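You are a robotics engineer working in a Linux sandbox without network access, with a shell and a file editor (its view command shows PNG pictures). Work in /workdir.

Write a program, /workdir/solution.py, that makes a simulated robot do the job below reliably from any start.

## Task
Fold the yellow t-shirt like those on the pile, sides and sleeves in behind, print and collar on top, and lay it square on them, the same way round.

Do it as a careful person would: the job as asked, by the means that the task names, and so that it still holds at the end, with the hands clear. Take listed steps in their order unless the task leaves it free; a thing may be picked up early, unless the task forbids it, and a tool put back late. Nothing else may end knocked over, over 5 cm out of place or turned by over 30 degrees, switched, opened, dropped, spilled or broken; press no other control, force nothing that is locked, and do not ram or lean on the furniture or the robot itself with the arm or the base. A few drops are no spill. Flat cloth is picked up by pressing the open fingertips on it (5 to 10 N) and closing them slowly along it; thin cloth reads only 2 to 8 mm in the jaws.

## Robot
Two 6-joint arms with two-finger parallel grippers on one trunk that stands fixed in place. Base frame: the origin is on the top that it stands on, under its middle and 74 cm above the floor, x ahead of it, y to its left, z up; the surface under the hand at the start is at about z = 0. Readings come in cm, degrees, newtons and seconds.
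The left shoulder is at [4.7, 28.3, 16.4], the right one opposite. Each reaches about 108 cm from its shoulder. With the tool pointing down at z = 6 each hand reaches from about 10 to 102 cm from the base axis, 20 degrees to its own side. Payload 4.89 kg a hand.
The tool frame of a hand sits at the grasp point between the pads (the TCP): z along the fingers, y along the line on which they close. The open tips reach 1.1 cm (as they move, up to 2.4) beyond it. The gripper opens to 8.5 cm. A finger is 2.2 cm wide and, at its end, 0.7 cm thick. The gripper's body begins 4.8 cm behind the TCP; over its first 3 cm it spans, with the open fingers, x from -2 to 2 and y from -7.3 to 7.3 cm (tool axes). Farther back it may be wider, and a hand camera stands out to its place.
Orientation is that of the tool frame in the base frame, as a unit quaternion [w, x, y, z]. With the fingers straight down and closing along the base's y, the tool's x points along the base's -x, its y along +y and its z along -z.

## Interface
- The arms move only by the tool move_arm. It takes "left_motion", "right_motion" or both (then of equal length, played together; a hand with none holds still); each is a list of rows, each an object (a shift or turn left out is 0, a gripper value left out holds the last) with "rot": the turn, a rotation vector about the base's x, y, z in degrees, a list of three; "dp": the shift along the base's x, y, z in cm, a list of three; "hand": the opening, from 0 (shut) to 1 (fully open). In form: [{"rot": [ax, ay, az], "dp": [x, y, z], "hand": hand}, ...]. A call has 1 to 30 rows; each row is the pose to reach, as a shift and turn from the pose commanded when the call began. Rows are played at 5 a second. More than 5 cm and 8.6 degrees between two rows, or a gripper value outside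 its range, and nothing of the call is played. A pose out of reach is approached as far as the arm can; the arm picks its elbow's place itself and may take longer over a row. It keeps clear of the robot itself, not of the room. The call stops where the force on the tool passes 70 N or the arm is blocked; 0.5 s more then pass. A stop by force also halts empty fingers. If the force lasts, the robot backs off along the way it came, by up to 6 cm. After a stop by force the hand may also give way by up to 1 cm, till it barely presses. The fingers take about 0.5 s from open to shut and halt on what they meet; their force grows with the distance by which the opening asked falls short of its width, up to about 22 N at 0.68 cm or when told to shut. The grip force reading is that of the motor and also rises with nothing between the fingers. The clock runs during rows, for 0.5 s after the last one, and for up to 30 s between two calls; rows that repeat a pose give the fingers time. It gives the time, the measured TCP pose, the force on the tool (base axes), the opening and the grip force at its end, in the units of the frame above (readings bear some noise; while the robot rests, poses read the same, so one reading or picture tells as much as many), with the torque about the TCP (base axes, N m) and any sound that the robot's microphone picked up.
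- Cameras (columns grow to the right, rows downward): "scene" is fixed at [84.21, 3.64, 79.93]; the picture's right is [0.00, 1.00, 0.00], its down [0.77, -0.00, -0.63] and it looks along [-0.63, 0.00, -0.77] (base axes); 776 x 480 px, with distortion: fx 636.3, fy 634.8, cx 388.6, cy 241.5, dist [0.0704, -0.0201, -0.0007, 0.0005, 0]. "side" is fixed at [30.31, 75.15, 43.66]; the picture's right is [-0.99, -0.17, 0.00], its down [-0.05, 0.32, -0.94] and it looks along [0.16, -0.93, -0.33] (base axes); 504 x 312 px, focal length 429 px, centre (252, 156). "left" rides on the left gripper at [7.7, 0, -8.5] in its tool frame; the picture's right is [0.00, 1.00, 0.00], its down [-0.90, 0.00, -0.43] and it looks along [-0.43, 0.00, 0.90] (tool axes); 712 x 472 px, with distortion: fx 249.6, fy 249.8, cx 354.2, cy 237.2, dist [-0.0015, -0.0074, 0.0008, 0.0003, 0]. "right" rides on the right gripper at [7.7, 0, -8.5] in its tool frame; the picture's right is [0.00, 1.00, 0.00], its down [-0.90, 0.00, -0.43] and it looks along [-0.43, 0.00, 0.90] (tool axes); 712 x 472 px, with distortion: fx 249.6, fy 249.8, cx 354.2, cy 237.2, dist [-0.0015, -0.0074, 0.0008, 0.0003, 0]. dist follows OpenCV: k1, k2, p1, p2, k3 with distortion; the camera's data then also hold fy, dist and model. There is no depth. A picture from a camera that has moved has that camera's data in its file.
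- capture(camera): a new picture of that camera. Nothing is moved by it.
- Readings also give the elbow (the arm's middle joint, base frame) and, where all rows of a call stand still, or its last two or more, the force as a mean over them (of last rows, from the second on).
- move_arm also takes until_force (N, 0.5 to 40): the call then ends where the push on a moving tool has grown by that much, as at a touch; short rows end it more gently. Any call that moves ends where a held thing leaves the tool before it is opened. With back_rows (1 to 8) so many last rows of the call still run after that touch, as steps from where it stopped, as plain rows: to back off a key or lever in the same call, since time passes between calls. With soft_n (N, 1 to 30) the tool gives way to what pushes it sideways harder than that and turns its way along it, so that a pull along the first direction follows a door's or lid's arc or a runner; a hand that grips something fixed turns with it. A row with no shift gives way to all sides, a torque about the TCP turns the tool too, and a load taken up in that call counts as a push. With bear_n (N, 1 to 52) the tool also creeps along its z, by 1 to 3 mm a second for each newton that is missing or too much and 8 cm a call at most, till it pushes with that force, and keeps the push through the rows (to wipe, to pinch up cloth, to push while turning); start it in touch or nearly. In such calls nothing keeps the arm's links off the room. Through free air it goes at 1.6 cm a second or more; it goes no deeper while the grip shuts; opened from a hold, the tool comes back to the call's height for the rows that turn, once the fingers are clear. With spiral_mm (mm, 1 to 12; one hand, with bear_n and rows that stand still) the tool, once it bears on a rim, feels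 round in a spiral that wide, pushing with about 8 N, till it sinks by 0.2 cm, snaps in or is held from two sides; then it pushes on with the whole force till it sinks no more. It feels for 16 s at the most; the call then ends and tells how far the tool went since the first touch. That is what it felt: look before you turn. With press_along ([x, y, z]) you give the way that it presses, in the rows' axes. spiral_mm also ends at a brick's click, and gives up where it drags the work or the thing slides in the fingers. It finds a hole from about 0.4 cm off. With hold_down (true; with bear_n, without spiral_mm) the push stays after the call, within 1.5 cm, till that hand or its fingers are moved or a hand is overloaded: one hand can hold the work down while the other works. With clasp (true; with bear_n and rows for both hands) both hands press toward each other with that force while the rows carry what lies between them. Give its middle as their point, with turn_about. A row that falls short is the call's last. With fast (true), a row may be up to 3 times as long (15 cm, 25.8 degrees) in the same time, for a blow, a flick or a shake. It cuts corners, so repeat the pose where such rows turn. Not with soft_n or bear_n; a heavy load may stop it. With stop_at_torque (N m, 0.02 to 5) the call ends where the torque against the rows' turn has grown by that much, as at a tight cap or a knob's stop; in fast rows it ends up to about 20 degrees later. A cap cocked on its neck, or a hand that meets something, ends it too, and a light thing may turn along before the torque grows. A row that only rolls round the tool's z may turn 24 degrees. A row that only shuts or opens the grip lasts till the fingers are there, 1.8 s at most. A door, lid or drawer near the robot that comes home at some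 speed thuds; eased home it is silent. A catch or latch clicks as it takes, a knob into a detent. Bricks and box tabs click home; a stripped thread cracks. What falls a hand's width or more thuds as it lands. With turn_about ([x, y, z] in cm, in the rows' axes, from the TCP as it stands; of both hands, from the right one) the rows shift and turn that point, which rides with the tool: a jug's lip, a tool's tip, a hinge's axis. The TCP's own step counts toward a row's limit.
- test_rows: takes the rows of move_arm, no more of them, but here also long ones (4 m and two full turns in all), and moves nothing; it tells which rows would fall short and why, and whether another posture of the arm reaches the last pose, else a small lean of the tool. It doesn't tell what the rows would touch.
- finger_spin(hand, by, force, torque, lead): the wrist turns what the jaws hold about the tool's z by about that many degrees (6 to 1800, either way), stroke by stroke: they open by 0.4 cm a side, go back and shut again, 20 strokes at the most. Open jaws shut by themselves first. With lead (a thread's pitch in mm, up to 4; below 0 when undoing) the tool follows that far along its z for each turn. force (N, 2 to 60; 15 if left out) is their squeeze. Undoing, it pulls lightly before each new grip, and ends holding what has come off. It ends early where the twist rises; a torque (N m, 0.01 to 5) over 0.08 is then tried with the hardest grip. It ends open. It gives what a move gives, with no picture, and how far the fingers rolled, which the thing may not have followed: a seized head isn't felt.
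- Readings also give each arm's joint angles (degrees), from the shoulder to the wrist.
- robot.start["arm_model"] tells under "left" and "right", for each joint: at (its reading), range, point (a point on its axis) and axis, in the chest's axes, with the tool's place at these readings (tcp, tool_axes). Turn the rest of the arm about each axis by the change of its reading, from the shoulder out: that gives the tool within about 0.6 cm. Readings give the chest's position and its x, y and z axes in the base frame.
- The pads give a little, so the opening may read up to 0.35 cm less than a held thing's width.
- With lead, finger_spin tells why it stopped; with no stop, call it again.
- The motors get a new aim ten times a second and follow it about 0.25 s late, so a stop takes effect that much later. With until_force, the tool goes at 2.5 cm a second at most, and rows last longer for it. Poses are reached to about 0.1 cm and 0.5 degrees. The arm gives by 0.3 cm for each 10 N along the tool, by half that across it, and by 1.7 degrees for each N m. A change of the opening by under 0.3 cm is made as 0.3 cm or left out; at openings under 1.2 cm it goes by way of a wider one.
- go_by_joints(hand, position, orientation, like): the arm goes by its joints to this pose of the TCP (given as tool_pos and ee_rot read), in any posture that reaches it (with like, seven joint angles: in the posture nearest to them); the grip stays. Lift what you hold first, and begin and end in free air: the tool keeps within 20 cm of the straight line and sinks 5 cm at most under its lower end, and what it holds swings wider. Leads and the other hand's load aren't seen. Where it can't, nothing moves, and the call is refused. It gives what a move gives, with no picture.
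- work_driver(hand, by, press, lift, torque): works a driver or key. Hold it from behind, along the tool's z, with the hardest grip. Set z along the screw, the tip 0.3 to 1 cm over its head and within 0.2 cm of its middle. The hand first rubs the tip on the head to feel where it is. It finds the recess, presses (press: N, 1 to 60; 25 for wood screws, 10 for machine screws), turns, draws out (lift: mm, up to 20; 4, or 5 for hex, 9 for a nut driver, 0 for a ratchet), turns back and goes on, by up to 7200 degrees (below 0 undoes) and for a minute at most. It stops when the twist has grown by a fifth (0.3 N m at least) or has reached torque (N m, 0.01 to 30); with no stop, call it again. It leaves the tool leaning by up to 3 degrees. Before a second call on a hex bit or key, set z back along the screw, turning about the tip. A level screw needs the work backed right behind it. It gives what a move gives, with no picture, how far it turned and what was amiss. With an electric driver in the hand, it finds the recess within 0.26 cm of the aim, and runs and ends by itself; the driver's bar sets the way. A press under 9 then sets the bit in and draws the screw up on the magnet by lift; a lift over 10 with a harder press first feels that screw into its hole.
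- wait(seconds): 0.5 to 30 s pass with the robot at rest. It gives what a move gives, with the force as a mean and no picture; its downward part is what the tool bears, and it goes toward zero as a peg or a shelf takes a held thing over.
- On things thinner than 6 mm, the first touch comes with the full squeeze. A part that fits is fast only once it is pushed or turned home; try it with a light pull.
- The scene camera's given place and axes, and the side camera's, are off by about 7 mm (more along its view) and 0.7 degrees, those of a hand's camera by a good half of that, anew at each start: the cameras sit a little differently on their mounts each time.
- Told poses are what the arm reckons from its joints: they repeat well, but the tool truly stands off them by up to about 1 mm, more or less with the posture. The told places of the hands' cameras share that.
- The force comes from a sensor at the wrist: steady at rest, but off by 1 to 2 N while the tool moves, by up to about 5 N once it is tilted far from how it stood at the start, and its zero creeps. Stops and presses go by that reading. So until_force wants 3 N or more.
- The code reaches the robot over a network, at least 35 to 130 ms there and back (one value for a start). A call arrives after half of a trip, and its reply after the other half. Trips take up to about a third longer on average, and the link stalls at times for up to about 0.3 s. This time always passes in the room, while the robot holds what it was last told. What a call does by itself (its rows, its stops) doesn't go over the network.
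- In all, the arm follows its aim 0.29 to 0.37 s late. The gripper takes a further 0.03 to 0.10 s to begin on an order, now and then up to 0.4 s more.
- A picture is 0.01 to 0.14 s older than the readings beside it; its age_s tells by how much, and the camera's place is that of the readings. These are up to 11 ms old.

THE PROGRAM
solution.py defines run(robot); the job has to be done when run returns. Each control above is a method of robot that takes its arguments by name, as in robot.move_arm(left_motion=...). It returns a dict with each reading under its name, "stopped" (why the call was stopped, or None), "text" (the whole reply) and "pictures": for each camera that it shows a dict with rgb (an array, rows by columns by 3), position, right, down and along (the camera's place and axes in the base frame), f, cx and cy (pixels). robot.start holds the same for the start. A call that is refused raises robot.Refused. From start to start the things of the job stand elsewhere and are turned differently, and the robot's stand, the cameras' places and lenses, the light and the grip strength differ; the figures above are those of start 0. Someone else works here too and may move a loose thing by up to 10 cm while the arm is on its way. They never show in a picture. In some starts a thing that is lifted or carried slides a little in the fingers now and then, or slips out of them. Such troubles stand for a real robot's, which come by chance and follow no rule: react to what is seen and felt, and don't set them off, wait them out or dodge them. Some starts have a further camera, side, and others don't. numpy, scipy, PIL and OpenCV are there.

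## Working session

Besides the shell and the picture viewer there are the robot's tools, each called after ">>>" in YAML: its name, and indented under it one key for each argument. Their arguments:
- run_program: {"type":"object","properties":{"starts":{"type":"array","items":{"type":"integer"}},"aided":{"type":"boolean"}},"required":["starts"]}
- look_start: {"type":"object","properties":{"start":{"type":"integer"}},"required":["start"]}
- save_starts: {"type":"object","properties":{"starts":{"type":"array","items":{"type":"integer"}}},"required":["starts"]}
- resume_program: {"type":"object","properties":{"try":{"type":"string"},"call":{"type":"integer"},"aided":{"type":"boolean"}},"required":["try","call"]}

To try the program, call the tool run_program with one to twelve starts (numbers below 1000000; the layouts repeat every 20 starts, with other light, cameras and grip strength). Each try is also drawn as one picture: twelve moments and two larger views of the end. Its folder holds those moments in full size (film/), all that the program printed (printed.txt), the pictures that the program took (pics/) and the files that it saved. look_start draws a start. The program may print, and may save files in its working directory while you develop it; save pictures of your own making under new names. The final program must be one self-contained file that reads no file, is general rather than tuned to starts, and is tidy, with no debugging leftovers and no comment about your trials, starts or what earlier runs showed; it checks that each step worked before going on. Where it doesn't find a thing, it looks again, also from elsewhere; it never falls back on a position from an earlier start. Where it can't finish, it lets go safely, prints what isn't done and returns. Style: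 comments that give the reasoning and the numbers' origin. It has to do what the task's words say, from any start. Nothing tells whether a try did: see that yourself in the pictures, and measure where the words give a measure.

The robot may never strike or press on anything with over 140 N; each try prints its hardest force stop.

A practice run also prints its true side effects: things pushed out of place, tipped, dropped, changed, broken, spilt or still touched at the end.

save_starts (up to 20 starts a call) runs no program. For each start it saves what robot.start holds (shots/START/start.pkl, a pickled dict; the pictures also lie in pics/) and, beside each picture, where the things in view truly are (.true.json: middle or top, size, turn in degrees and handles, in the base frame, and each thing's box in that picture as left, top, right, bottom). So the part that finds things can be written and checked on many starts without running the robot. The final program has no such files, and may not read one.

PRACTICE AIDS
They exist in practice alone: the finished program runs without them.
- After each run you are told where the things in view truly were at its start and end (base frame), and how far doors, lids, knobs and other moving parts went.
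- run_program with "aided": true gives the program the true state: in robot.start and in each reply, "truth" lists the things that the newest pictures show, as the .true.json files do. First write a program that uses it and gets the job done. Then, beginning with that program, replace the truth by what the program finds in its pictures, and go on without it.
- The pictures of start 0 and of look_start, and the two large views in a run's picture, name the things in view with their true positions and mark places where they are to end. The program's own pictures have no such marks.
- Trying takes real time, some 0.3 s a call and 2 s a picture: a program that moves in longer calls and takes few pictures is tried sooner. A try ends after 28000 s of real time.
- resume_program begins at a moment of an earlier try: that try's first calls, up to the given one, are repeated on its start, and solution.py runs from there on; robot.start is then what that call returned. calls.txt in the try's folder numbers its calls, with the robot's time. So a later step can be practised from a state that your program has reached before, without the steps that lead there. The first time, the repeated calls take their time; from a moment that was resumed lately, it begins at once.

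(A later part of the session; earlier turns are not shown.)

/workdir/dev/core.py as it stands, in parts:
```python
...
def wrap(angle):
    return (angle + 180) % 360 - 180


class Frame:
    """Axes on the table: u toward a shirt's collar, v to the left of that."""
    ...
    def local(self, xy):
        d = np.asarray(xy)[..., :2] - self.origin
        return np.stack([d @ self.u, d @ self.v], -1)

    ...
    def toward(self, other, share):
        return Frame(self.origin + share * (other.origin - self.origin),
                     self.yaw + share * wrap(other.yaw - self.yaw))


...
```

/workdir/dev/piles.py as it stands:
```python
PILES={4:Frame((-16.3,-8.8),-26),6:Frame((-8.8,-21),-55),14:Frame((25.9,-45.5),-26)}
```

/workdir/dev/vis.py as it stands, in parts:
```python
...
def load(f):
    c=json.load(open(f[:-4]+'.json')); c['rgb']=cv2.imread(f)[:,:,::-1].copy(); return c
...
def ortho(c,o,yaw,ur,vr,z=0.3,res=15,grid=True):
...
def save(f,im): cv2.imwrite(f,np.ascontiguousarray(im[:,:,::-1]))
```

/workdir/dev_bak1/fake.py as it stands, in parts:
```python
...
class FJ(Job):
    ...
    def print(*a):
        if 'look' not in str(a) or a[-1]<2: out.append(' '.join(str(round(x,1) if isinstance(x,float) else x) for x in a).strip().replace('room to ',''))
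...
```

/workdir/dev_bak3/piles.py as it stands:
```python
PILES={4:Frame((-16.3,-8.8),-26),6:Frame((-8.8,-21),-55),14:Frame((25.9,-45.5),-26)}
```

View /workdir/pics/m.png

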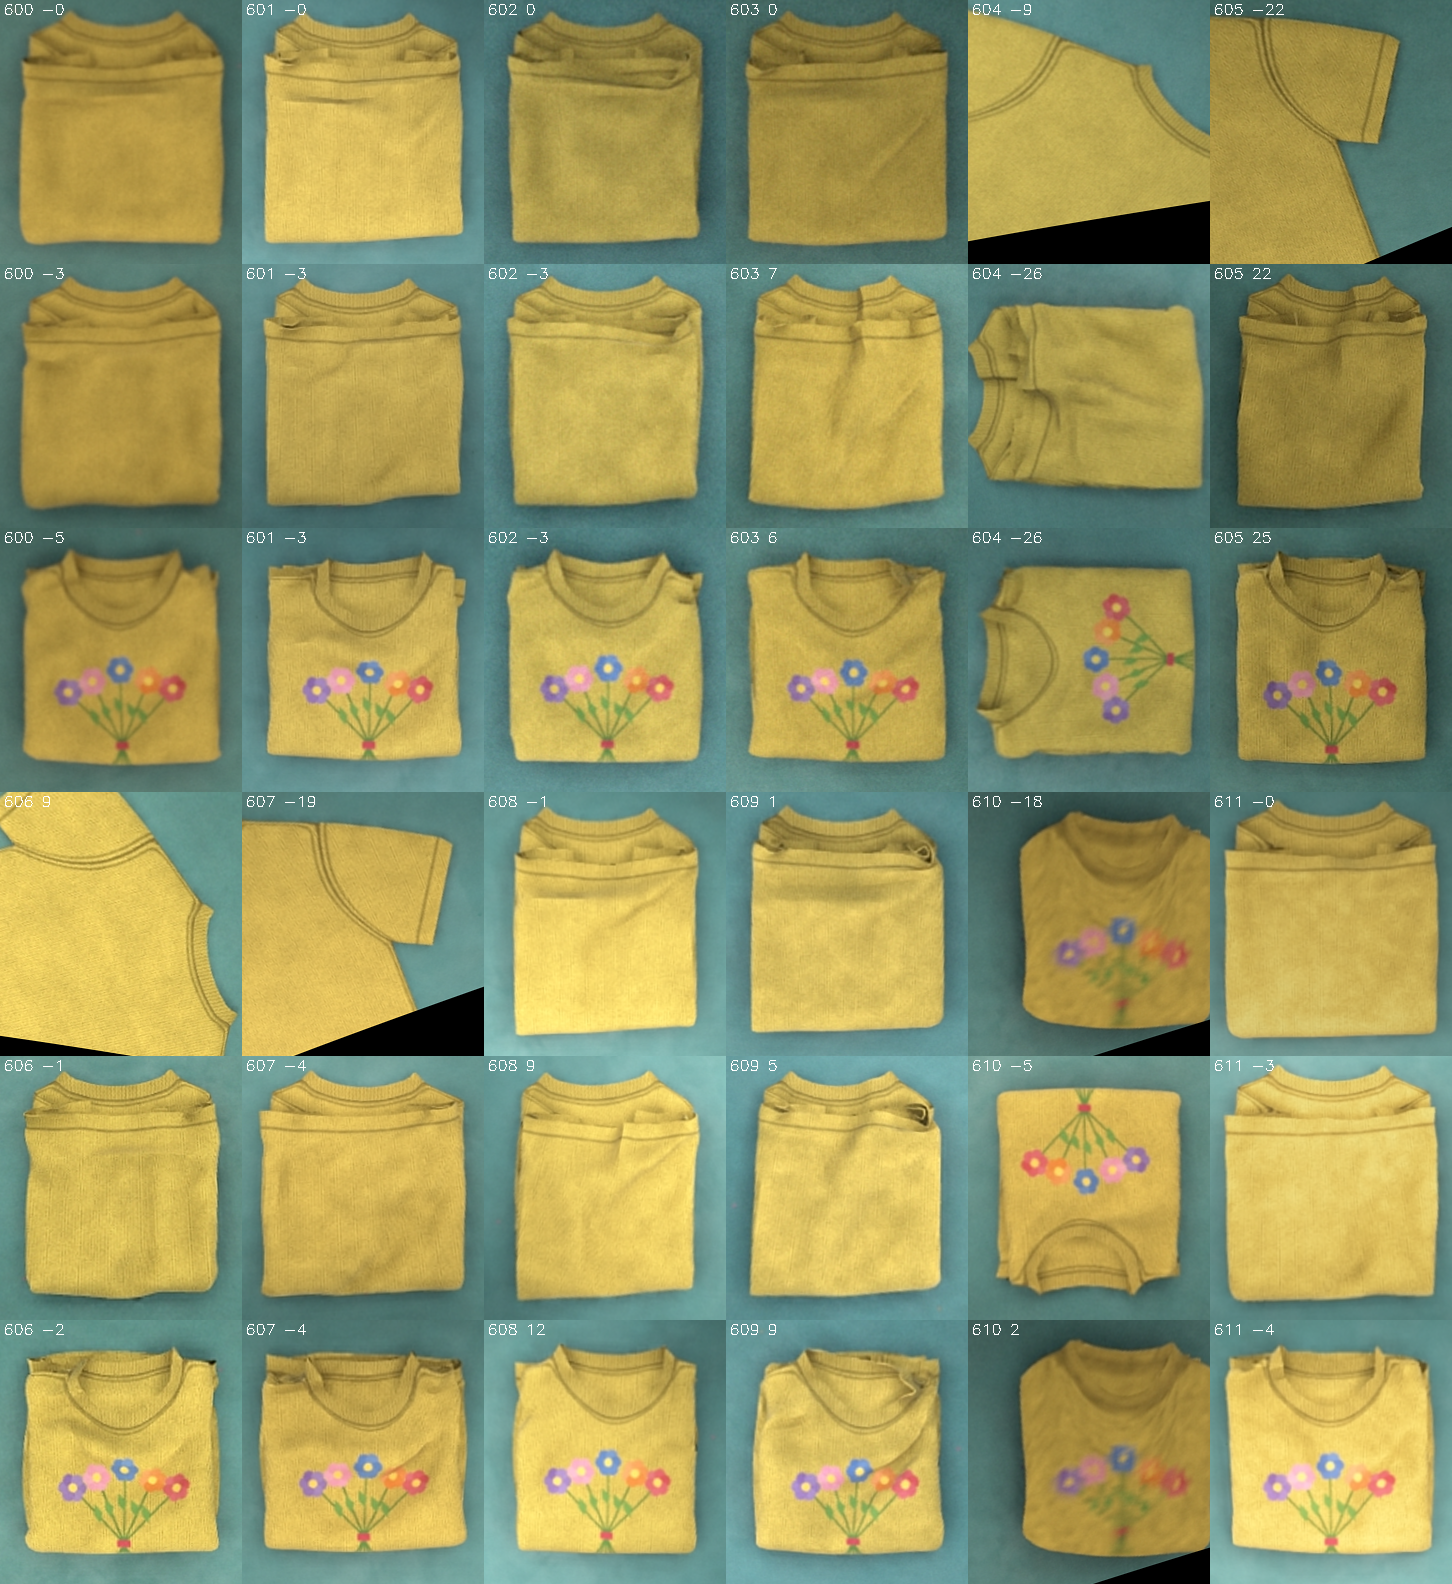

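>>> run_program:
  starts: [612,613,614,615,616,617,618,619,624,626,629,649]

```text
start 612: the program ran to its end; ended at 188 s after 112 calls; force stops 0; side effects: none; picture: runs/049_start612/film.png
truly, at the start (base frame, cm): yellow t-shirt middle [40.7, 9.4, 0.2], its own corners (two of the hem, then the upper outer ends) [[16.9, 0.3, 0.2], [24.9, 29.4, 0.2], [56.6, 28.9, 0.3], [44.3, -15.5, 0.3]], the middle of its top edge [58.0, 4.6, 0.2], 100% lying open; silk primula pot middle [74.0, 57.8, 6.5], turned -90.0 degrees; folded yellow t-shirt middle [27.3, -23.9, 3.0], turned -117.0 degrees; silk primula pot middle [73.9, 84.0, 6.5], turned -90.0 degrees; folded yellow t-shirt middle [27.1, -24.8, 1.0], turned -120.0 degrees
truly, at the end (base frame, cm): yellow t-shirt middle [26.6, -23.8, 5.4], its own corners (two of the hem, then the upper outer ends) [[36.2, -24.3, 5.1], [32.4, -32.2, 4.9], [30.4, -21.0, 5.4], [27.2, -28.2, 4.9]], the middle of its top edge [34.7, -29.0, 4.8], 27% lying open; folded yellow t-shirt middle [27.3, -23.9, 3.0], turned -117.0 degrees; folded yellow t-shirt middle [27.1, -24.8, 1.0], turned -120.0 degrees
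The shirt lies folded on the pile.

start 613: the program ran to its end; ended at 196 s after 114 calls; force stops 0; side effects: none; picture: runs/049_start613/film.png
truly, at the start (base frame, cm): yellow t-shirt middle [32.6, -3.3, 0.2], its own corners (two of the hem, then the upper outer ends) [[10.5, -15.9, 0.2], [14.0, 14.1, 0.3], [45.3, 18.5, 0.3], [40.0, -27.3, 0.3]], the middle of its top edge [50.5, -5.3, 0.2], 100% lying open; folded yellow t-shirt middle [34.9, -45.0, 3.0], turned -83.0 degrees; folded yellow t-shirt middle [35.6, -45.2, 1.0], turned -85.0 degrees; silk primula pot middle [69.0, 42.8, 6.5], turned -90.0 degrees
truly, at the end (base frame, cm): yellow t-shirt middle [34.1, -45.7, 5.4], its own corners (two of the hem, then the upper outer ends) [[41.5, -39.3, 5.0], [42.7, -49.4, 5.5], [35.8, -40.8, 5.5], [37.5, -49.0, 4.8]], the middle of its top edge [43.9, -44.8, 4.5], 27% lying open; folded yellow t-shirt middle [34.9, -45.0, 3.0], turned -83.0 degrees; folded yellow t-shirt middle [35.6, -45.2, 1.0], turned -85.0 degrees
The shirt lies folded on the pile.

start 614: the program ran to its end; ended at 199 s after 112 calls; force stops 0; side effects: none; picture: runs/049_start614/film.png
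truly, at the start (base frame, cm): yellow t-shirt middle [31.1, -8.3, 0.2], its own corners (two of the hem, then the upper outer ends) [[12.5, -25.7, 0.2], [9.0, 4.2, 0.3], [38.4, 15.7, 0.3], [43.8, -30.0, 0.3]], the middle of its top edge [49.0, -6.2, 0.2], 100% lying open; silk primula pot middle [69.0, 42.8, 6.5], turned -90.0 degrees
truly, at the end (base frame, cm): yellow t-shirt middle [25.0, -45.3, 5.5], its own corners (two of the hem, then the upper outer ends) [[35.2, -44.2, 4.7], [30.8, -53.5, 4.9], [26.4, -43.1, 6.4], [25.6, -48.8, 5.0]], the middle of its top edge [33.5, -48.9, 4.7], 27% lying open; folded yellow t-shirt middle [25.9, -45.5, 3.0], turned -116.0 degrees; folded yellow t-shirt middle [25.7, -46.4, 1.0], turned -118.0 degrees
The shirt lies folded on the pile.

start 615: the program ran to its end; ended at 185 s after 112 calls; force stops 0; side effects: none; picture: runs/049_start615/film.png
truly, at the start (base frame, cm): yellow t-shirt middle [36.2, -1.4, 0.2], its own corners (two of the hem, then the upper outer ends) [[15.9, -16.7, 0.2], [15.5, 13.4, 0.3], [46.0, 21.7, 0.3], [46.6, -24.3, 0.3]], the middle of its top edge [54.2, -1.2, 0.2], 100% lying open; folded yellow t-shirt middle [49.0, -37.8, 3.0], turned -102.0 degrees; silk primula pot middle [74.0, 52.8, 6.5], turned -90.0 degrees; folded yellow t-shirt middle [49.3, -38.6, 1.0], turned -105.0 degrees
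truly, at the end (base frame, cm): yellow t-shirt middle [48.3, -37.8, 5.5], its own corners (two of the hem, then the upper outer ends) [[58.0, -36.1, 4.7], [56.2, -43.6, 4.7], [51.1, -33.5, 5.8], [50.2, -42.0, 5.3]], the middle of its top edge [57.3, -40.3, 4.7], 26% lying open; folded yellow t-shirt middle [49.0, -37.8, 3.0], turned -102.0 degrees; folded yellow t-shirt middle [49.3, -38.6, 1.0], turned -105.0 degrees
The shirt lies folded on the pile.

start 616: the program ran to its end; ended at 211 s after 120 calls; force stops 0; side effects: none; picture: runs/049_start616/film.png
truly, at the start (base frame, cm): yellow t-shirt middle [35.4, -6.6, 0.2], its own corners (two of the hem, then the upper outer ends) [[14.3, -20.8, 0.2], [15.5, 9.2, 0.3], [46.4, 16.0, 0.3], [44.6, -30.0, 0.3]], the middle of its top edge [53.4, -7.3, 0.2], 100% lying open; silk primula pot middle [74.0, 47.8, 6.5], turned -90.0 degrees; folded yellow t-shirt middle [35.9, -46.1, 3.0], turned -61.0 degrees; folded yellow t-shirt middle [36.6, -46.4, 1.0], turned -64.0 degrees
truly, at the end (base frame, cm): yellow t-shirt middle [35.1, -46.9, 5.5], its own corners (two of the hem, then the upper outer ends) [[40.0, -37.7, 4.6], [46.3, -48.5, 4.4], [34.0, -42.9, 5.5], [38.7, -48.5, 5.3]], the middle of its top edge [43.2, -42.9, 4.6], 26% lying open; folded yellow t-shirt middle [35.9, -46.1, 3.0], turned -61.0 degrees; folded yellow t-shirt middle [36.6, -46.4, 1.0], turned -64.0 degrees
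The shirt lies folded on the pile.

start 617: the program ran to its end; ended at 48 s after 32 calls; force stops 0; side effects: none; picture: runs/049_start617/film.png
truly, at the start (base frame, cm): yellow t-shirt middle [36.3, 1.4, 0.2], its own corners (two of the hem, then the upper outer ends) [[13.0, -8.9, 0.2], [19.5, 20.5, 0.3], [51.1, 21.7, 0.3], [41.2, -23.3, 0.3]], the middle of its top edge [53.9, -2.5, 0.2], 100% lying open; silk primula pot middle [74.0, 52.8, 6.5], turned -90.0 degrees; folded yellow t-shirt middle [33.7, -37.9, 3.0], turned -66.0 degrees; folded yellow t-shirt middle [34.4, -37.9, 1.0], turned -68.0 degrees
truly, at the end (base frame, cm): yellow t-shirt middle [38.6, 0.3, 0.3], its own corners (two of the hem, then the upper outer ends) [[18.0, -13.5, 0.2], [20.3, 16.6, 0.2], [51.5, 22.0, 0.2], [43.4, -22.8, 0.2]], the middle of its top edge [55.8, -1.9, 0.2], 100% lying open
Stopped: the shirt doesn't lie as it should. Not done: folding the left side in, folding the right side in, folding it in half, turning it over, laying it on the pile.

start 618: the program ran to its end; ended at 204 s after 108 calls; force stops 0; side effects: none; picture: runs/049_start618/film.png
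truly, at the start (base frame, cm): yellow t-shirt middle [39.2, -4.2, 0.2], its own corners (two of the hem, then the upper outer ends) [[14.5, -10.0, 0.2], [26.3, 17.7, 0.3], [57.6, 13.0, 0.3], [39.5, -29.3, 0.3]], the middle of its top edge [55.8, -11.3, 0.2], 100% lying open; folded yellow t-shirt middle [32.9, -52.3, 3.0], turned -74.0 degrees; folded yellow t-shirt middle [33.6, -52.3, 1.0], turned -77.0 degrees; silk primula pot middle [69.0, 42.8, 6.5], turned -90.0 degrees
truly, at the end (base frame, cm): yellow t-shirt middle [32.2, -52.9, 5.3], its own corners (two of the hem, then the upper outer ends) [[39.2, -45.4, 4.9], [41.3, -53.5, 5.3], [32.7, -49.1, 5.2], [35.0, -55.5, 5.2]], the middle of its top edge [41.0, -50.3, 4.9], 27% lying open; folded yellow t-shirt middle [32.9, -52.3, 3.0], turned -74.0 degrees; folded yellow t-shirt middle [33.6, -52.3, 1.0], turned -77.0 degrees
The shirt lies folded on the pile.

start 619: the program ran to its end; ended at 173 s after 100 calls; force stops 0; side effects: none; picture: runs/049_start619/film.png
truly, at the start (base frame, cm): yellow t-shirt middle [43.7, -3.6, 0.2], its own corners (two of the hem, then the upper outer ends) [[21.1, -15.3, 0.2], [25.8, 14.5, 0.3], [57.2, 17.6, 0.3], [50.1, -27.9, 0.3]], the middle of its top edge [61.5, -6.4, 0.2], 100% lying open; folded yellow t-shirt middle [51.0, -43.9, 3.0], turned -61.0 degrees; folded yellow t-shirt middle [51.7, -44.1, 1.0], turned -64.0 degrees; silk primula pot middle [74.0, 47.8, 6.5], turned -90.0 degrees
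truly, at the end (base frame, cm): yellow t-shirt middle [50.1, -44.7, 5.5], its own corners (two of the hem, then the upper outer ends) [[55.5, -37.6, 5.0], [59.1, -43.4, 5.2], [50.3, -40.0, 6.2], [53.6, -45.9, 5.4]], the middle of its top edge [58.7, -40.5, 4.7], 25% lying open; folded yellow t-shirt middle [51.0, -43.9, 3.0], turned -61.0 degrees; folded yellow t-shirt middle [51.7, -44.1, 1.0], turned -64.0 degrees
The shirt lies folded on the pile.

start 624: the program ran to its end; ended at 383 s after 129 calls; force stops 0; side effects: none; picture: runs/049_start624/film.png
truly, at the start (base frame, cm): yellow t-shirt middle [25.2, 6.8, 0.2], its own corners (two of the hem, then the upper outer ends) [[0.8, 14.1, 0.2], [24.8, 32.3, 0.3], [49.6, 12.7, 0.3], [12.9, -15.1, 0.3]], the middle of its top edge [36.0, -7.5, 0.2], 100% lying open
truly, at the end (base frame, cm): yellow t-shirt middle [-16.8, -8.8, 5.7], its own corners (two of the hem, then the upper outer ends) [[-8.1, -10.5, 5.5], [-10.9, -15.6, 5.8], [-14.8, -6.6, 6.2], [-16.0, -12.4, 5.6]], the middle of its top edge [-8.9, -12.7, 6.3], 25% lying open; folded yellow t-shirt middle [-16.3, -8.8, 3.0], turned -116.0 degrees; folded yellow t-shirt middle [-15.8, -9.4, 1.0], turned -118.0 degrees
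The shirt lies folded on the pile.

start 626: the program ran to its end; ended at 294 s after 124 calls; force stops 0; side effects: none; picture: runs/049_start626/film.png
truly, at the start (base frame, cm): yellow t-shirt middle [28.9, 3.7, 0.2], its own corners (two of the hem, then the upper outer ends) [[7.2, 17.0, 0.2], [35.1, 28.3, 0.3], [54.0, 3.0, 0.3], [11.4, -14.4, 0.3]], the middle of its top edge [35.7, -13.0, 0.2], 100% lying open; silk primula pot middle [82.6, 13.3, 6.5], turned -135.0 degrees
truly, at the end (base frame, cm): yellow t-shirt middle [-9.5, -20.4, 5.7], its own corners (two of the hem, then the upper outer ends) [[-1.5, -25.6, 4.7], [-8.6, -30.0, 4.6], [-4.9, -19.8, 6.0], [-10.3, -24.4, 5.8]], the middle of its top edge [-4.4, -28.1, 4.5], 25% lying open; folded yellow t-shirt middle [-8.8, -21.0, 3.0], turned -145.0 degrees; folded yellow t-shirt middle [-9.1, -21.7, 1.0], turned -148.0 degrees
The shirt lies folded on the pile.

start 629: the program ran to its end; ended at 242 s after 120 calls; force stops 0; side effects: none; picture: runs/049_start629/film.png
truly, at the start (base frame, cm): yellow t-shirt middle [32.0, -5.3, 0.2], its own corners (two of the hem, then the upper outer ends) [[13.7, -23.0, 0.2], [9.6, 6.8, 0.2], [38.9, 18.8, 0.3], [45.1, -26.8, 0.3]], the middle of its top edge [49.8, -2.9, 0.2], 100% lying open; folded yellow t-shirt middle [34.7, -49.1, 3.0], turned -71.0 degrees; folded yellow t-shirt middle [35.4, -49.1, 1.0], turned -74.0 degrees; silk primula pot middle [64.0, 42.8, 6.5], turned -90.0 degrees
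truly, at the end (base frame, cm): yellow t-shirt middle [33.8, -49.6, 5.4], its own corners (two of the hem, then the upper outer ends) [[39.8, -40.8, 5.1], [43.8, -50.7, 4.7], [35.1, -45.1, 5.9], [36.6, -51.6, 5.3]], the middle of its top edge [43.2, -47.4, 4.5], 28% lying open; folded yellow t-shirt middle [34.7, -49.1, 3.0], turned -71.0 degrees; folded yellow t-shirt middle [35.4, -49.1, 1.0], turned -74.0 degrees; silk primula pot middle [64.0, 42.8, 6.5], turned -90.0 degrees
The shirt lies folded on the pile.

start 649: the program ran to its end; ended at 245 s after 119 calls; force stops 0; side effects: none; picture: runs/049_start649/film.png
truly, at the start (base frame, cm): yellow t-shirt middle [32.0, -5.3, 0.2], its own corners (two of the hem, then the upper outer ends) [[13.7, -23.0, 0.2], [9.6, 6.8, 0.2], [38.9, 18.8, 0.3], [45.1, -26.8, 0.3]], the middle of its top edge [49.8, -2.9, 0.2], 100% lying open; folded yellow t-shirt middle [34.7, -49.1, 3.0], turned -71.0 degrees; folded yellow t-shirt middle [35.4, -49.1, 1.0], turned -74.0 degrees
truly, at the end (base frame, cm): yellow t-shirt middle [33.9, -49.8, 5.4], its own corners (two of the hem, then the upper outer ends) [[40.1, -41.3, 4.8], [44.2, -52.4, 4.9], [34.2, -46.9, 5.3], [36.3, -50.9, 4.6]], the middle of its top edge [43.0, -46.7, 4.4], 27% lying open; folded yellow t-shirt middle [34.7, -49.1, 3.0], turned -71.0 degrees; folded yellow t-shirt middle [35.4, -49.1, 1.0], turned -74.0 degrees; silk primula pot middle [64.0, 42.8, 6.5], turned -90.0 degrees
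The shirt lies folded on the pile.
```

```bash
cd /workdir && python3 dev/fin2.py 049; cp pics/m.png pics/m49.png; cat runs/049_start617/calls.txt | awk '{printf "%s:%s:%s ", $1,$2,$4} END{print ""}' | fold -w 220; ls runs/049_start617/pics | grep png | tr '\n' ' '; python3 - <<'E'
import sys,glob; sys.path.insert(0,'dev')
from vis import *
fs=sorted(glob.glob('runs/049_start617/pics/*_right.png'))
ims=[ortho(load(f),[39,0],-4,(-26,26),(-30,30),z=.3,res=12,grid=False) for f in (fs[-5],fs[-3],fs[-2],fs[-1])]
save('pics/m.png',np.vstack([np.hstack(ims[:2]),np.hstack(ims[2:])]))
E
```

```text
612 pile 17.9 x 16.3 | shirt 17.9 x 16.9 shift [0.1 0. ] turn -0.6 stray 0.5 | extent minus pile [ 0.  -0.4] [0.3 0.2] The shirt lies folded on the pile.
613 pile 18.3 x 16.6 | shirt 18.4 x 17.8 shift [ 0.  -0.3] turn 0.2 stray 0.5 | extent minus pile [-0.1 -0.9] [0.5 0.3] The shirt lies folded on the pile.
614 pile 17.9 x 16.3 | shirt 17.3 x 18.0 shift [-0.   0.2] turn -0.4 stray 0.6 | extent minus pile [ 0.2 -0.5] [0.2 1. ] The shirt lies folded on the pile.
615 pile 18.3 x 16.7 | shirt 18.0 x 17.5 shift [ 0. -0.] turn 0.8 stray 0.5 | extent minus pile [ 0.1 -0.4] [0.2 0.4] The shirt lies folded on the pile.
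616 pile 18.0 x 16.5 | shirt 17.2 x 17.4 shift [-0.3 -0.1] turn -0.4 stray 0.4 | extent minus pile [ 0.  -0.5] [-0.7  0.3] The shirt lies folded on the pile.
617 pile 18.5 x 16.9 | shirt 18.0 x 17.6 shift [1.2 3.1] turn 0.3 stray 0.5 | extent minus pile [1.4 2.7] [1.2 3.3] Stopped: the shirt doesn't lie as it should. Not done: folding the left side in, folding the right s
618 pile 17.8 x 16.3 | shirt 17.6 x 17.2 shift [-0.1 -0.2] turn 0.9 stray 0.5 | extent minus pile [-0.  -0.5] [0.  0.1] The shirt lies folded on the pile.
619 pile 18.6 x 16.9 | shirt 18.3 x 17.3 shift [-0.3 -0.2] turn 0.8 stray 0.3 | extent minus pile [-0.2 -0.3] [-0.3 -0. ] The shirt lies folded on the pile.
624 pile 17.9 x 16.4 | shirt 17.3 x 17.2 shift [0.2 0.1] turn 1.2 stray 0.7 | extent minus pile [ 0.5 -0.3] [0.2 1.4] The shirt lies folded on the pile.
626 pile 18.6 x 17.0 | shirt 17.7 x 18.3 shift [-0.  -0.2] turn 0.4 stray 0.4 | extent minus pile [ 0.4 -0.9] [-0.2  0.4] The shirt lies folded on the pile.
629 pile 18.2 x 16.7 | shirt 18.3 x 17.7 shift [-0.3 -0.2] turn 1.1 stray 0.6 | extent minus pile [-0.3 -0.6] [0.2 0.7] The shirt lies folded on the pile.
649 pile 17.9 x 16.3 | shirt 17.5 x 17.5 shift [-0.1 -0.4] turn 1.0 stray 0.5 | extent minus pile [-0.  -1.2] [-0.   0.6] The shirt lies folded on the pile.
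1:4.2:move_arm 2:5.2:wait 3:5.3:capture 4:11.5:move_arm 5:12.5:wait 6:12.6:capture 7:16.4:move_arm 8:17.4:wait 9:17.5:capture 10:20.4:move_arm 11:21.4:wait 12:21.5:capture 13:24.9:move_arm 14:25.9:wait 15:26.0:capture 16
:26.1:capture 17:27.4:move_arm 18:29.1:move_arm 19:30.5:move_arm 20:31.9:move_arm 21:33.4:move_arm 22:36.1:move_arm 23:37.1:wait 24:37.1:capture 25:39.5:move_arm 26:40.5:wait 27:40.6:capture 28:44.0:move_arm 29:45.0:wait
 30:45.1:capture 31:46.7:move_arm 32:48.1:move_arm 
000_left.png 000_right.png 000_scene.png 000_side.png 004_right.png 008_right.png 012_right.png 015_right.png 019_left.png 020_right.png 030_right.png 033_right.png 037_right.png 
```

View /workdir/pics/m.png

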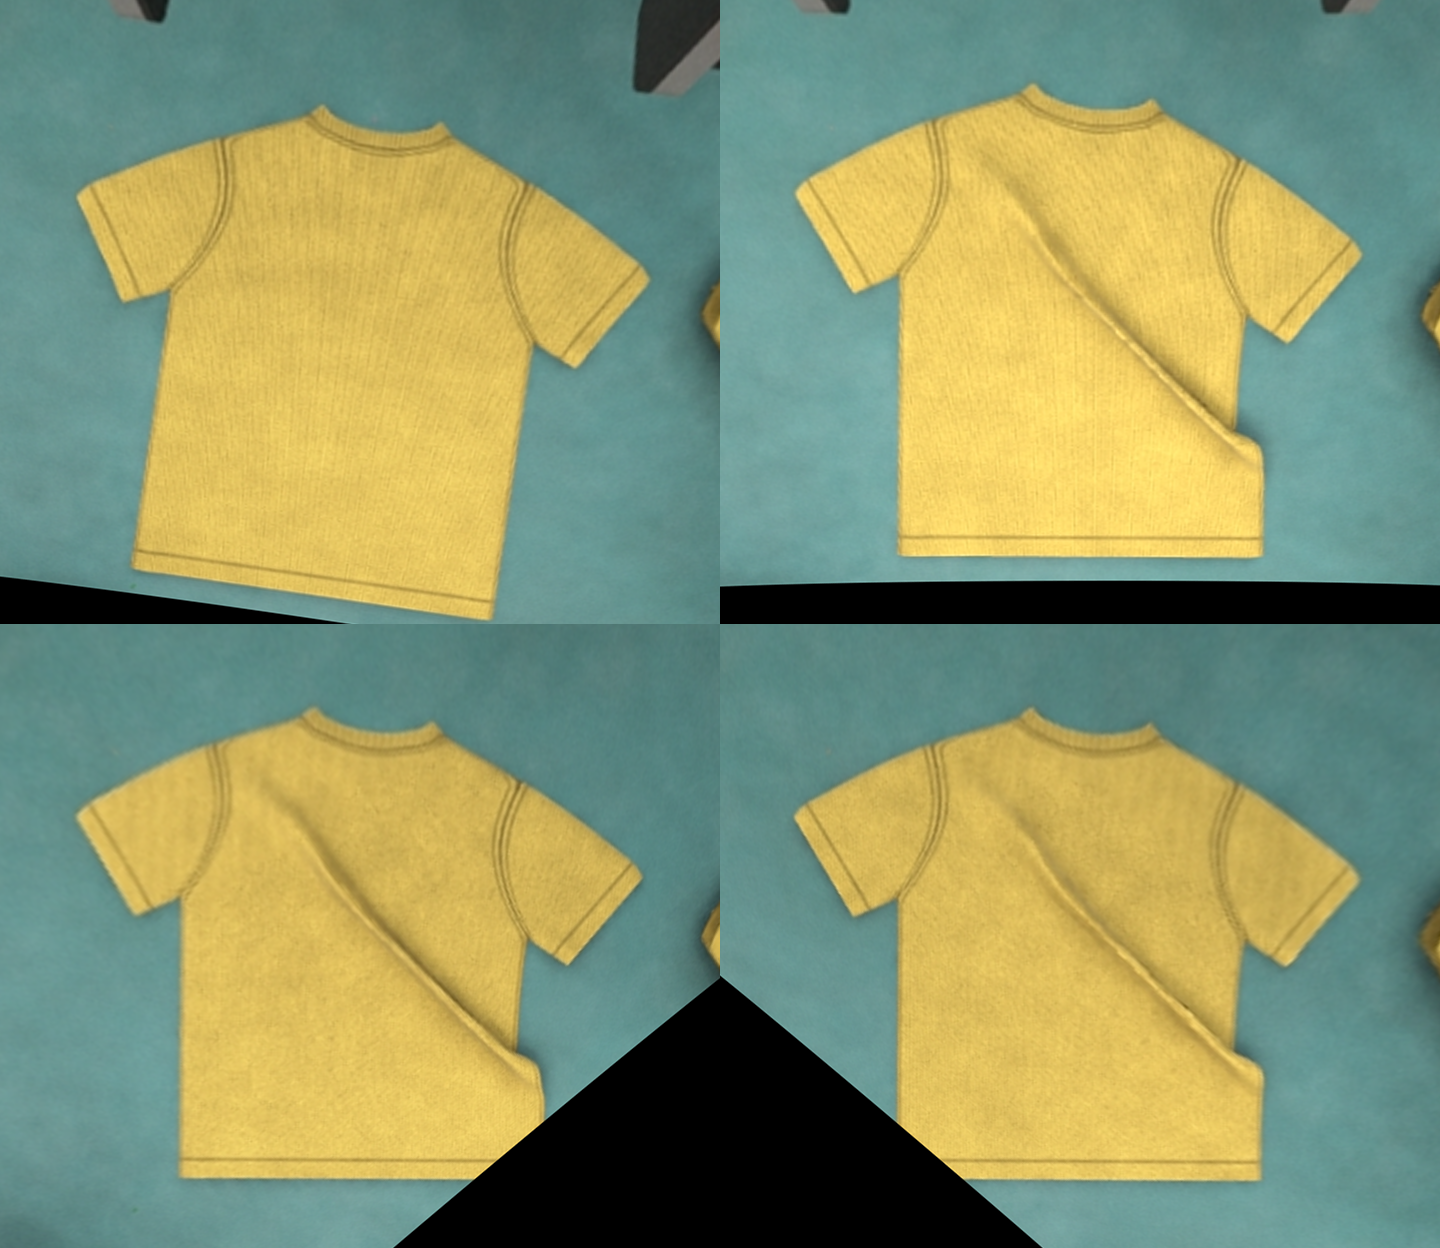

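View /workdir/pics/m49.png

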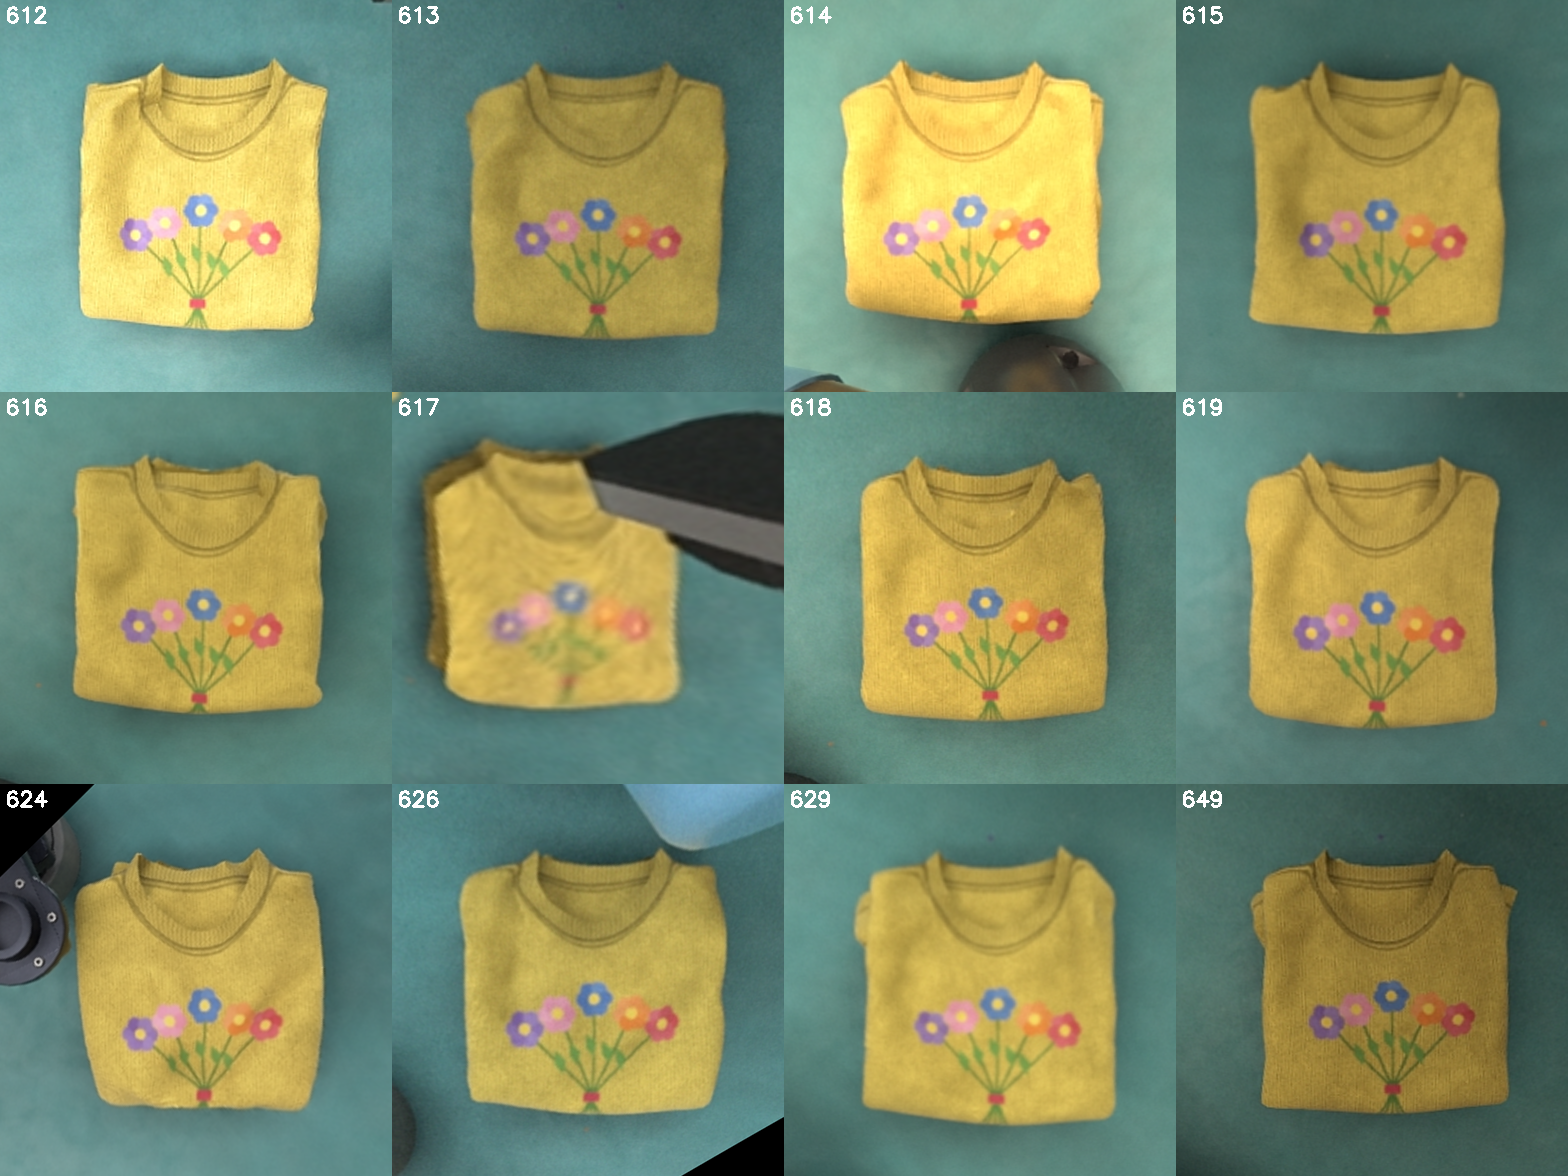

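```bash
cd /workdir && cat > dev/sl.py <<'E'
import sys,glob,re; sys.argv=sys.argv[:1]
exec(open('dev/fake.py').read().split("if __name__")[0])
rows=[]
for f in sorted(glob.glob('runs/0[2-4]*/log.txt')):
    L=open(f).read().split('\n'); last=None
    for i,l in enumerate(L):
        m=re.search(r'SEE (shirt|strip) \[\s*(\S+)\s+(\S+?)\s*\] (\S+)',l)
        if m: last=(m[1],Frame((float(m[2]),float(m[3])),float(m[4]))); nfold=sum('allowed' in x for x in L[:i])
        m=re.search(r'PLACE \d \(array\(\[\s*(\S+),\s*(\S+)\]\), (\S+)\)',l)
        if m and last and last[0]=='shirt' and nfold<2 and 'SEE' in ''.join(L[i-4:i]):
            F=last[1]; G=Frame((float(m[1]),float(m[2])),float(m[3]))
            p=[x for x in L[i:i+8] if 'press' in x]
            ag=[x for x in L[i:i+16] if 'agreement' in x]; tr=[x for x in L[i:i+16] if 'true own' in x]
            if not p or not ag: continue
            lp=[float(v) for v in re.search(r'l \[([^\]]*)\]',p[0])[1].split()]
            mirror=1 if F.local(lp[:2])[0]>0 else -1
            # push of the two free corners across the diagonal
            def push(mirror):
                n=np.array([1,-mirror])/2**.5; out=[]
                for c,s in (((8,-20*mirror),1),((-18,13*mirror),-1)):
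                    fr=[F.toward(G,t) for t in np.linspace(0,1,9)]
                    out.append(sum(s*(a.local(b(*c))-c)@n for a,b in zip(fr,fr[1:])))
                return np.array(out)
            rows.append((f.split('/')[1],nfold,F.local(G.origin),wrap(G.yaw-F.yaw),mirror,push(mirror),push(-mirror),[float(x) for x in ag[0].split()[1:]]))
print(len(rows))
for r in sorted(rows,key=lambda r:-r[-1][1]+r[-1][0]*.1)[:14]: print(*r[:3],round(r[3]),*r[4:6],'other',r[6],r[7])
print()
seen=set()
for r in sorted(rows,key=lambda r:-r[5].max()):
    k=(int(r[0].split('start')[1])%20,r[1])
    if k not in seen: seen.add(k); print(*r[:3],round(r[3]),*r[4:6],'other',r[6],r[7])
E
python3 dev/sl.py
```

```text
198
046_start344 1 [-1.1  5.5] -24 1 [-8.9  6.4] other [ 5.5 -3.9] [0.68, 0.14]
030_start44 1 [-1.1  5.6] -24 1 [-9.   6.5] other [ 5.6 -4. ] [0.72, 0.01]
030_start44 0 [ 9.3 10.8] 40 1 [ 8.5 -6.3] other [  7.  -11.8] [0.78, 0.01]
045_start4 0 [ 9.4 10.7] 40 1 [ 8.6 -6.5] other [  7.  -11.7] [0.78, 0.0]
030_start4 0 [ 9.4 10.6] 40 1 [ 8.7 -6.5] other [  7.  -11.7] [0.79, 0.0]
044_start4 0 [ 9.4 10.7] 40 1 [ 8.6 -6.4] other [  7.  -11.7] [0.79, 0.0]
046_start4 0 [ 9.4 10.7] 40 1 [ 8.7 -6.5] other [  7.  -11.7] [0.79, 0.0]
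047_start64 1 [-10.6  -5.9] -48 -1 [-5.5  7.8] other [-6.9  1. ] [0.93, 0.01]
029_start4 0 [ 9.4 10.6] 40 1 [ 8.7 -6.5] other [  7.  -11.7] [0.85, 0.0]
027_start12 0 [ 2.7 -2.9] 0 1 [ 3.9 -3.9] other [-0.1  0.1] [0.96, 0.01]
028_start14 0 [8.9 1.3] -16 -1 [10.1 -8.9] other [ 2.  -3.6] [0.97, 0.01]
029_start12 0 [4.7 0.8] 8 1 [ 4.2 -3.5] other [ 2.4 -3.2] [0.97, 0.01]
029_start4 1 [-1.1  5.9] -24 1 [-9.2  6.7] other [ 5.7 -4.1] [0.87, 0.0]
030_start23 0 [6.6 2.7] 0 1 [ 2.8 -2.8] other [ 6.6 -6.6] [0.97, 0.01]

042_start514 0 [8.8 1.6] -16 -1 [10.2 -9. ] other [ 1.7 -3.2] [0.98, 0.0]
045_start104 0 [ 9.8 10.5] 40 1 [ 9.1 -6.9] other [  7.  -11.7] [0.98, 0.0]
029_start1 0 [ 5.1 -2.2] 24 1 [ 8.8 -7.2] other [-2.7  0.1] [0.97, 0.0]
037_start6 1 [-7.9 13. ] 48 1 [-5.9  8.3] other [ 0.4 -6.4] [0.99, 0.0]
047_start84 1 [-10.8  -5.8] -48 -1 [-5.7  8. ] other [-7.1  1.1] [0.99, 0.0]
034_start411 0 [9.3 1. ] 8 1 [ 7.4 -6.8] other [ 5.7 -6.4] [0.97, 0.0]
028_start7 0 [ 1.1 -6. ] 8 1 [ 6.  -5.3] other [-4.9  4.2] [0.97, 0.0]
030_start32 0 [4.9 0.8] 8 1 [ 4.3 -3.7] other [ 2.6 -3.4] [0.99, 0.0]
034_start413 0 [7.  1.1] 0 1 [ 4.2 -4.2] other [ 5.7 -5.7] [0.98, 0.0]
038_start343 0 [ 3.7 14.9] 24 1 [-2.   3.6] other [ 10.5 -13. ] [0.98, 0.0]
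029_start9 0 [8.  1.2] -8 1 [ 3.1 -3.9] other [ 8.  -7.3] [0.97, 0.0]
042_start505 0 [ 1.4 -2.2] 0 1 [ 2.6 -2.6] other [-0.6  0.6] [0.97, 0.0]
035_start346 0 [10.7  7. ] 48 -1 [ 2.5 -8.4] other [ 12.9 -10.6] [0.97, 0.0]
028_start17 0 [3.  2.1] 8 1 [ 2.  -1.4] other [ 2.4 -3.1] [0.98, 0.0]
034_start415 0 [3.5 1.3] 0 1 [ 1.6 -1.6] other [ 3.4 -3.4] [0.97, 0.0]
042_start516 0 [4.2 0.7] -8 1 [ 1.1 -1.8] other [ 4.8 -4.1] [0.98, 0.0]
```

```bash
cd /workdir && cat dev/rs.sh dev/mkres.py; cat dev/r2.py | head -30; python3 - <<'E'
import sys,glob; sys.path.insert(0,'dev')
from vis import *
ims=[]
for d in ('046_start344','030_start44','029_start4'):
    L=open(f'runs/{d}/log.txt').read().split('\n')
    print(d,[l.strip() for l in L if 'agreement' in l])
    fs=[f for f in sorted(glob.glob(f'runs/{d}/pics/*_right.png')) if load(f)['position'][2]>44 and abs(load(f)['position'][2]-46)<2]
    print([f[-13:-10] for f in fs])
    f=fs[-1]; p=load(f); ims.append(ortho(p,p['position'][:2],np.degrees(np.arctan2(p['right'][1],p['right'][0]))+90,(-26,26),(-30,22),z=.3,res=9,grid=False))
save('pics/m.png',np.hstack(ims))
E
```

```text
cd /workdir; echo "V=dict(dict(inset=6.5,tilt=25,early=2,endlean=40),$1)" > /tmp/v.py; sh dev/mk.sh /tmp/res.py /tmp/v.py ${2:-dev/mflip.py}
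import sys,pickle,re,numpy as np
# usage: mkres.py RUNDIR  -> /tmp/res.py with what a resumed job needs
d=sys.argv[1]; n=d.split('start')[-1]
for f in ('core','see','job'): exec(open(f'dev/{f}.py').read())
sys.path.insert(0,'dev'); from vis import load
st=pickle.load(open(f'shots/{int(n)%20}/start.pkl','rb')); t=open(d+'/log.txt').read()
ps={c:load(f'{d}/pics/000_{c}.png') for c in ('scene','left','right')}; g={c:colour_gains(p).tolist() for c,p in ps.items()}
w=find_wall([TopView(dict(ps[h],gains=g[h]),0.) for h in HANDS])
x,y,yaw,L,W=map(float,re.findall(r'SEE pile \[\s*(\S+)\s+(\S+?)\s*\] (\S+) (\S+) (\S+)',t)[0]); e=list(map(float,re.findall(r'error \[(.*)\]',t)[0].split()))
x1,y1,a1,L1,W1=map(float,re.findall(r'SEE folded_shirt \[\s*(\S+)\s+(\S+?)\s*\] (\S+) (\S+) (\S+)',t)[-1])
x2,y2,a2,L2,W2=map(float,re.findall(r'SEE turned_shirt \[\s*(\S+)\s+(\S+?)\s*\] (\S+) (\S+) (\S+)',t)[-1])
open('/tmp/res.py','w').write(f'''
def mkbox(f,l,w,top):
    b=Box.__new__(Box); b.frame,b.length,b.width,b.top=f,l,w,top; return b
def resumed(robot):
    robot.start.setdefault('arm_model', {st['arm_model']}); robot.start.setdefault('chest position', {list(st['chest position'])})
    j=Job.__new__(Job); j.arms=Arms(robot); e=j.eyes=Eyes.__new__(Eyes); j.hands=Hands(j.arms,e); j.to_do=list('abcde')
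    e.arms,e.error,e.missed,e.pictures,e.free,e.gains=j.arms,np.array({e}),None,[],False,{{c:np.array(v) for c,v in {g}.items()}}
    j.arms.wall=(np.array({w[0].tolist()}),{float(w[1])}); j.arms.pile=mkbox(Frame(({x},{y}),{yaw}),{L},{W},4.1)
    return j
FOLDED=mkbox(Frame(({x1},{y1}),{a1}),{L1},{W1},1.5); TURN=mkbox(Frame(({x2},{y2}),{a2}),{L2},{W2},2)
def snap(j,tag,F,cam='right'):
    j.arms.reading=j.arms.robot.wait(seconds=0.5); j.arms.robot.capture(camera=cam)
    for o in TRUTH:
        if o['name']=='yellow t-shirt':
            f=lambda c: np.r_[F.local(c),c[2]].round(1); print(tag,'hem',*[f(c) for c in o['own_corners'][:2]],'neck',f(o['neck']),'c',f(o['centre']),'w',j.arms.width('left'),j.arms.width('right'))
def run(robot):
    try: main(resumed(Spy(robot)))
    except Exception: print(traceback.format_exc()[-900:])
''')
def run(robot):
    try:
        job = resumed(robot); A = job.arms; A.asked = {h: 0 for h in HANDS}
        for h in HANDS: print(A.now(h))
        w = {h: withdrawal(A.now(h), 2.8, 4.) for h in HANDS}
        rows = rows_through({h: np.vstack([A.now(h), w[h]]) for h in HANDS}, 2.5)
        print(rows)
        try: A.move(w, step=2.5)
        except Trouble as t: print(t)
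        print({k: v for k, v in A.reading.items() if k not in ('truth', 'pictures', 'text')}); print(A.reading['text'][:500])
    except Exception: print(traceback.format_exc()[-900:])
046_start344 ['agreement 0.79 0.0', 'agreement 0.93 0.0', 'agreement 0.94 0.0', 'agreement 0.97 0.0', 'agreement 0.97 0.0', 'agreement 0.67 0.16', 'agreement 0.64 0.14', 'agreement 0.68 0.14']
['005', '009', '019', '034', '050', '053', '068', '083', '099']
030_start44 ['agreement 0.73 0.01', 'agreement 0.76 0.0', 'agreement 0.75 0.01', 'agreement 0.75 0.01', 'agreement 0.78 0.01', 'agreement 0.75 0.0', 'agreement 0.72 0.01']
['005', '009', '032', '046', '062', '076', '090', '093', '097', '100', '115', '118', '121', '124']
029_start4 ['agreement 0.92 0.01', 'agreement 0.83 0.02', 'agreement 0.82 0.01', 'agreement 0.82 0.0', 'agreement 0.85 0.0', 'agreement 0.84 0.0', 'agreement 0.87 0.0']
['005', '009', '019', '034', '050', '065', '080', '095']
```

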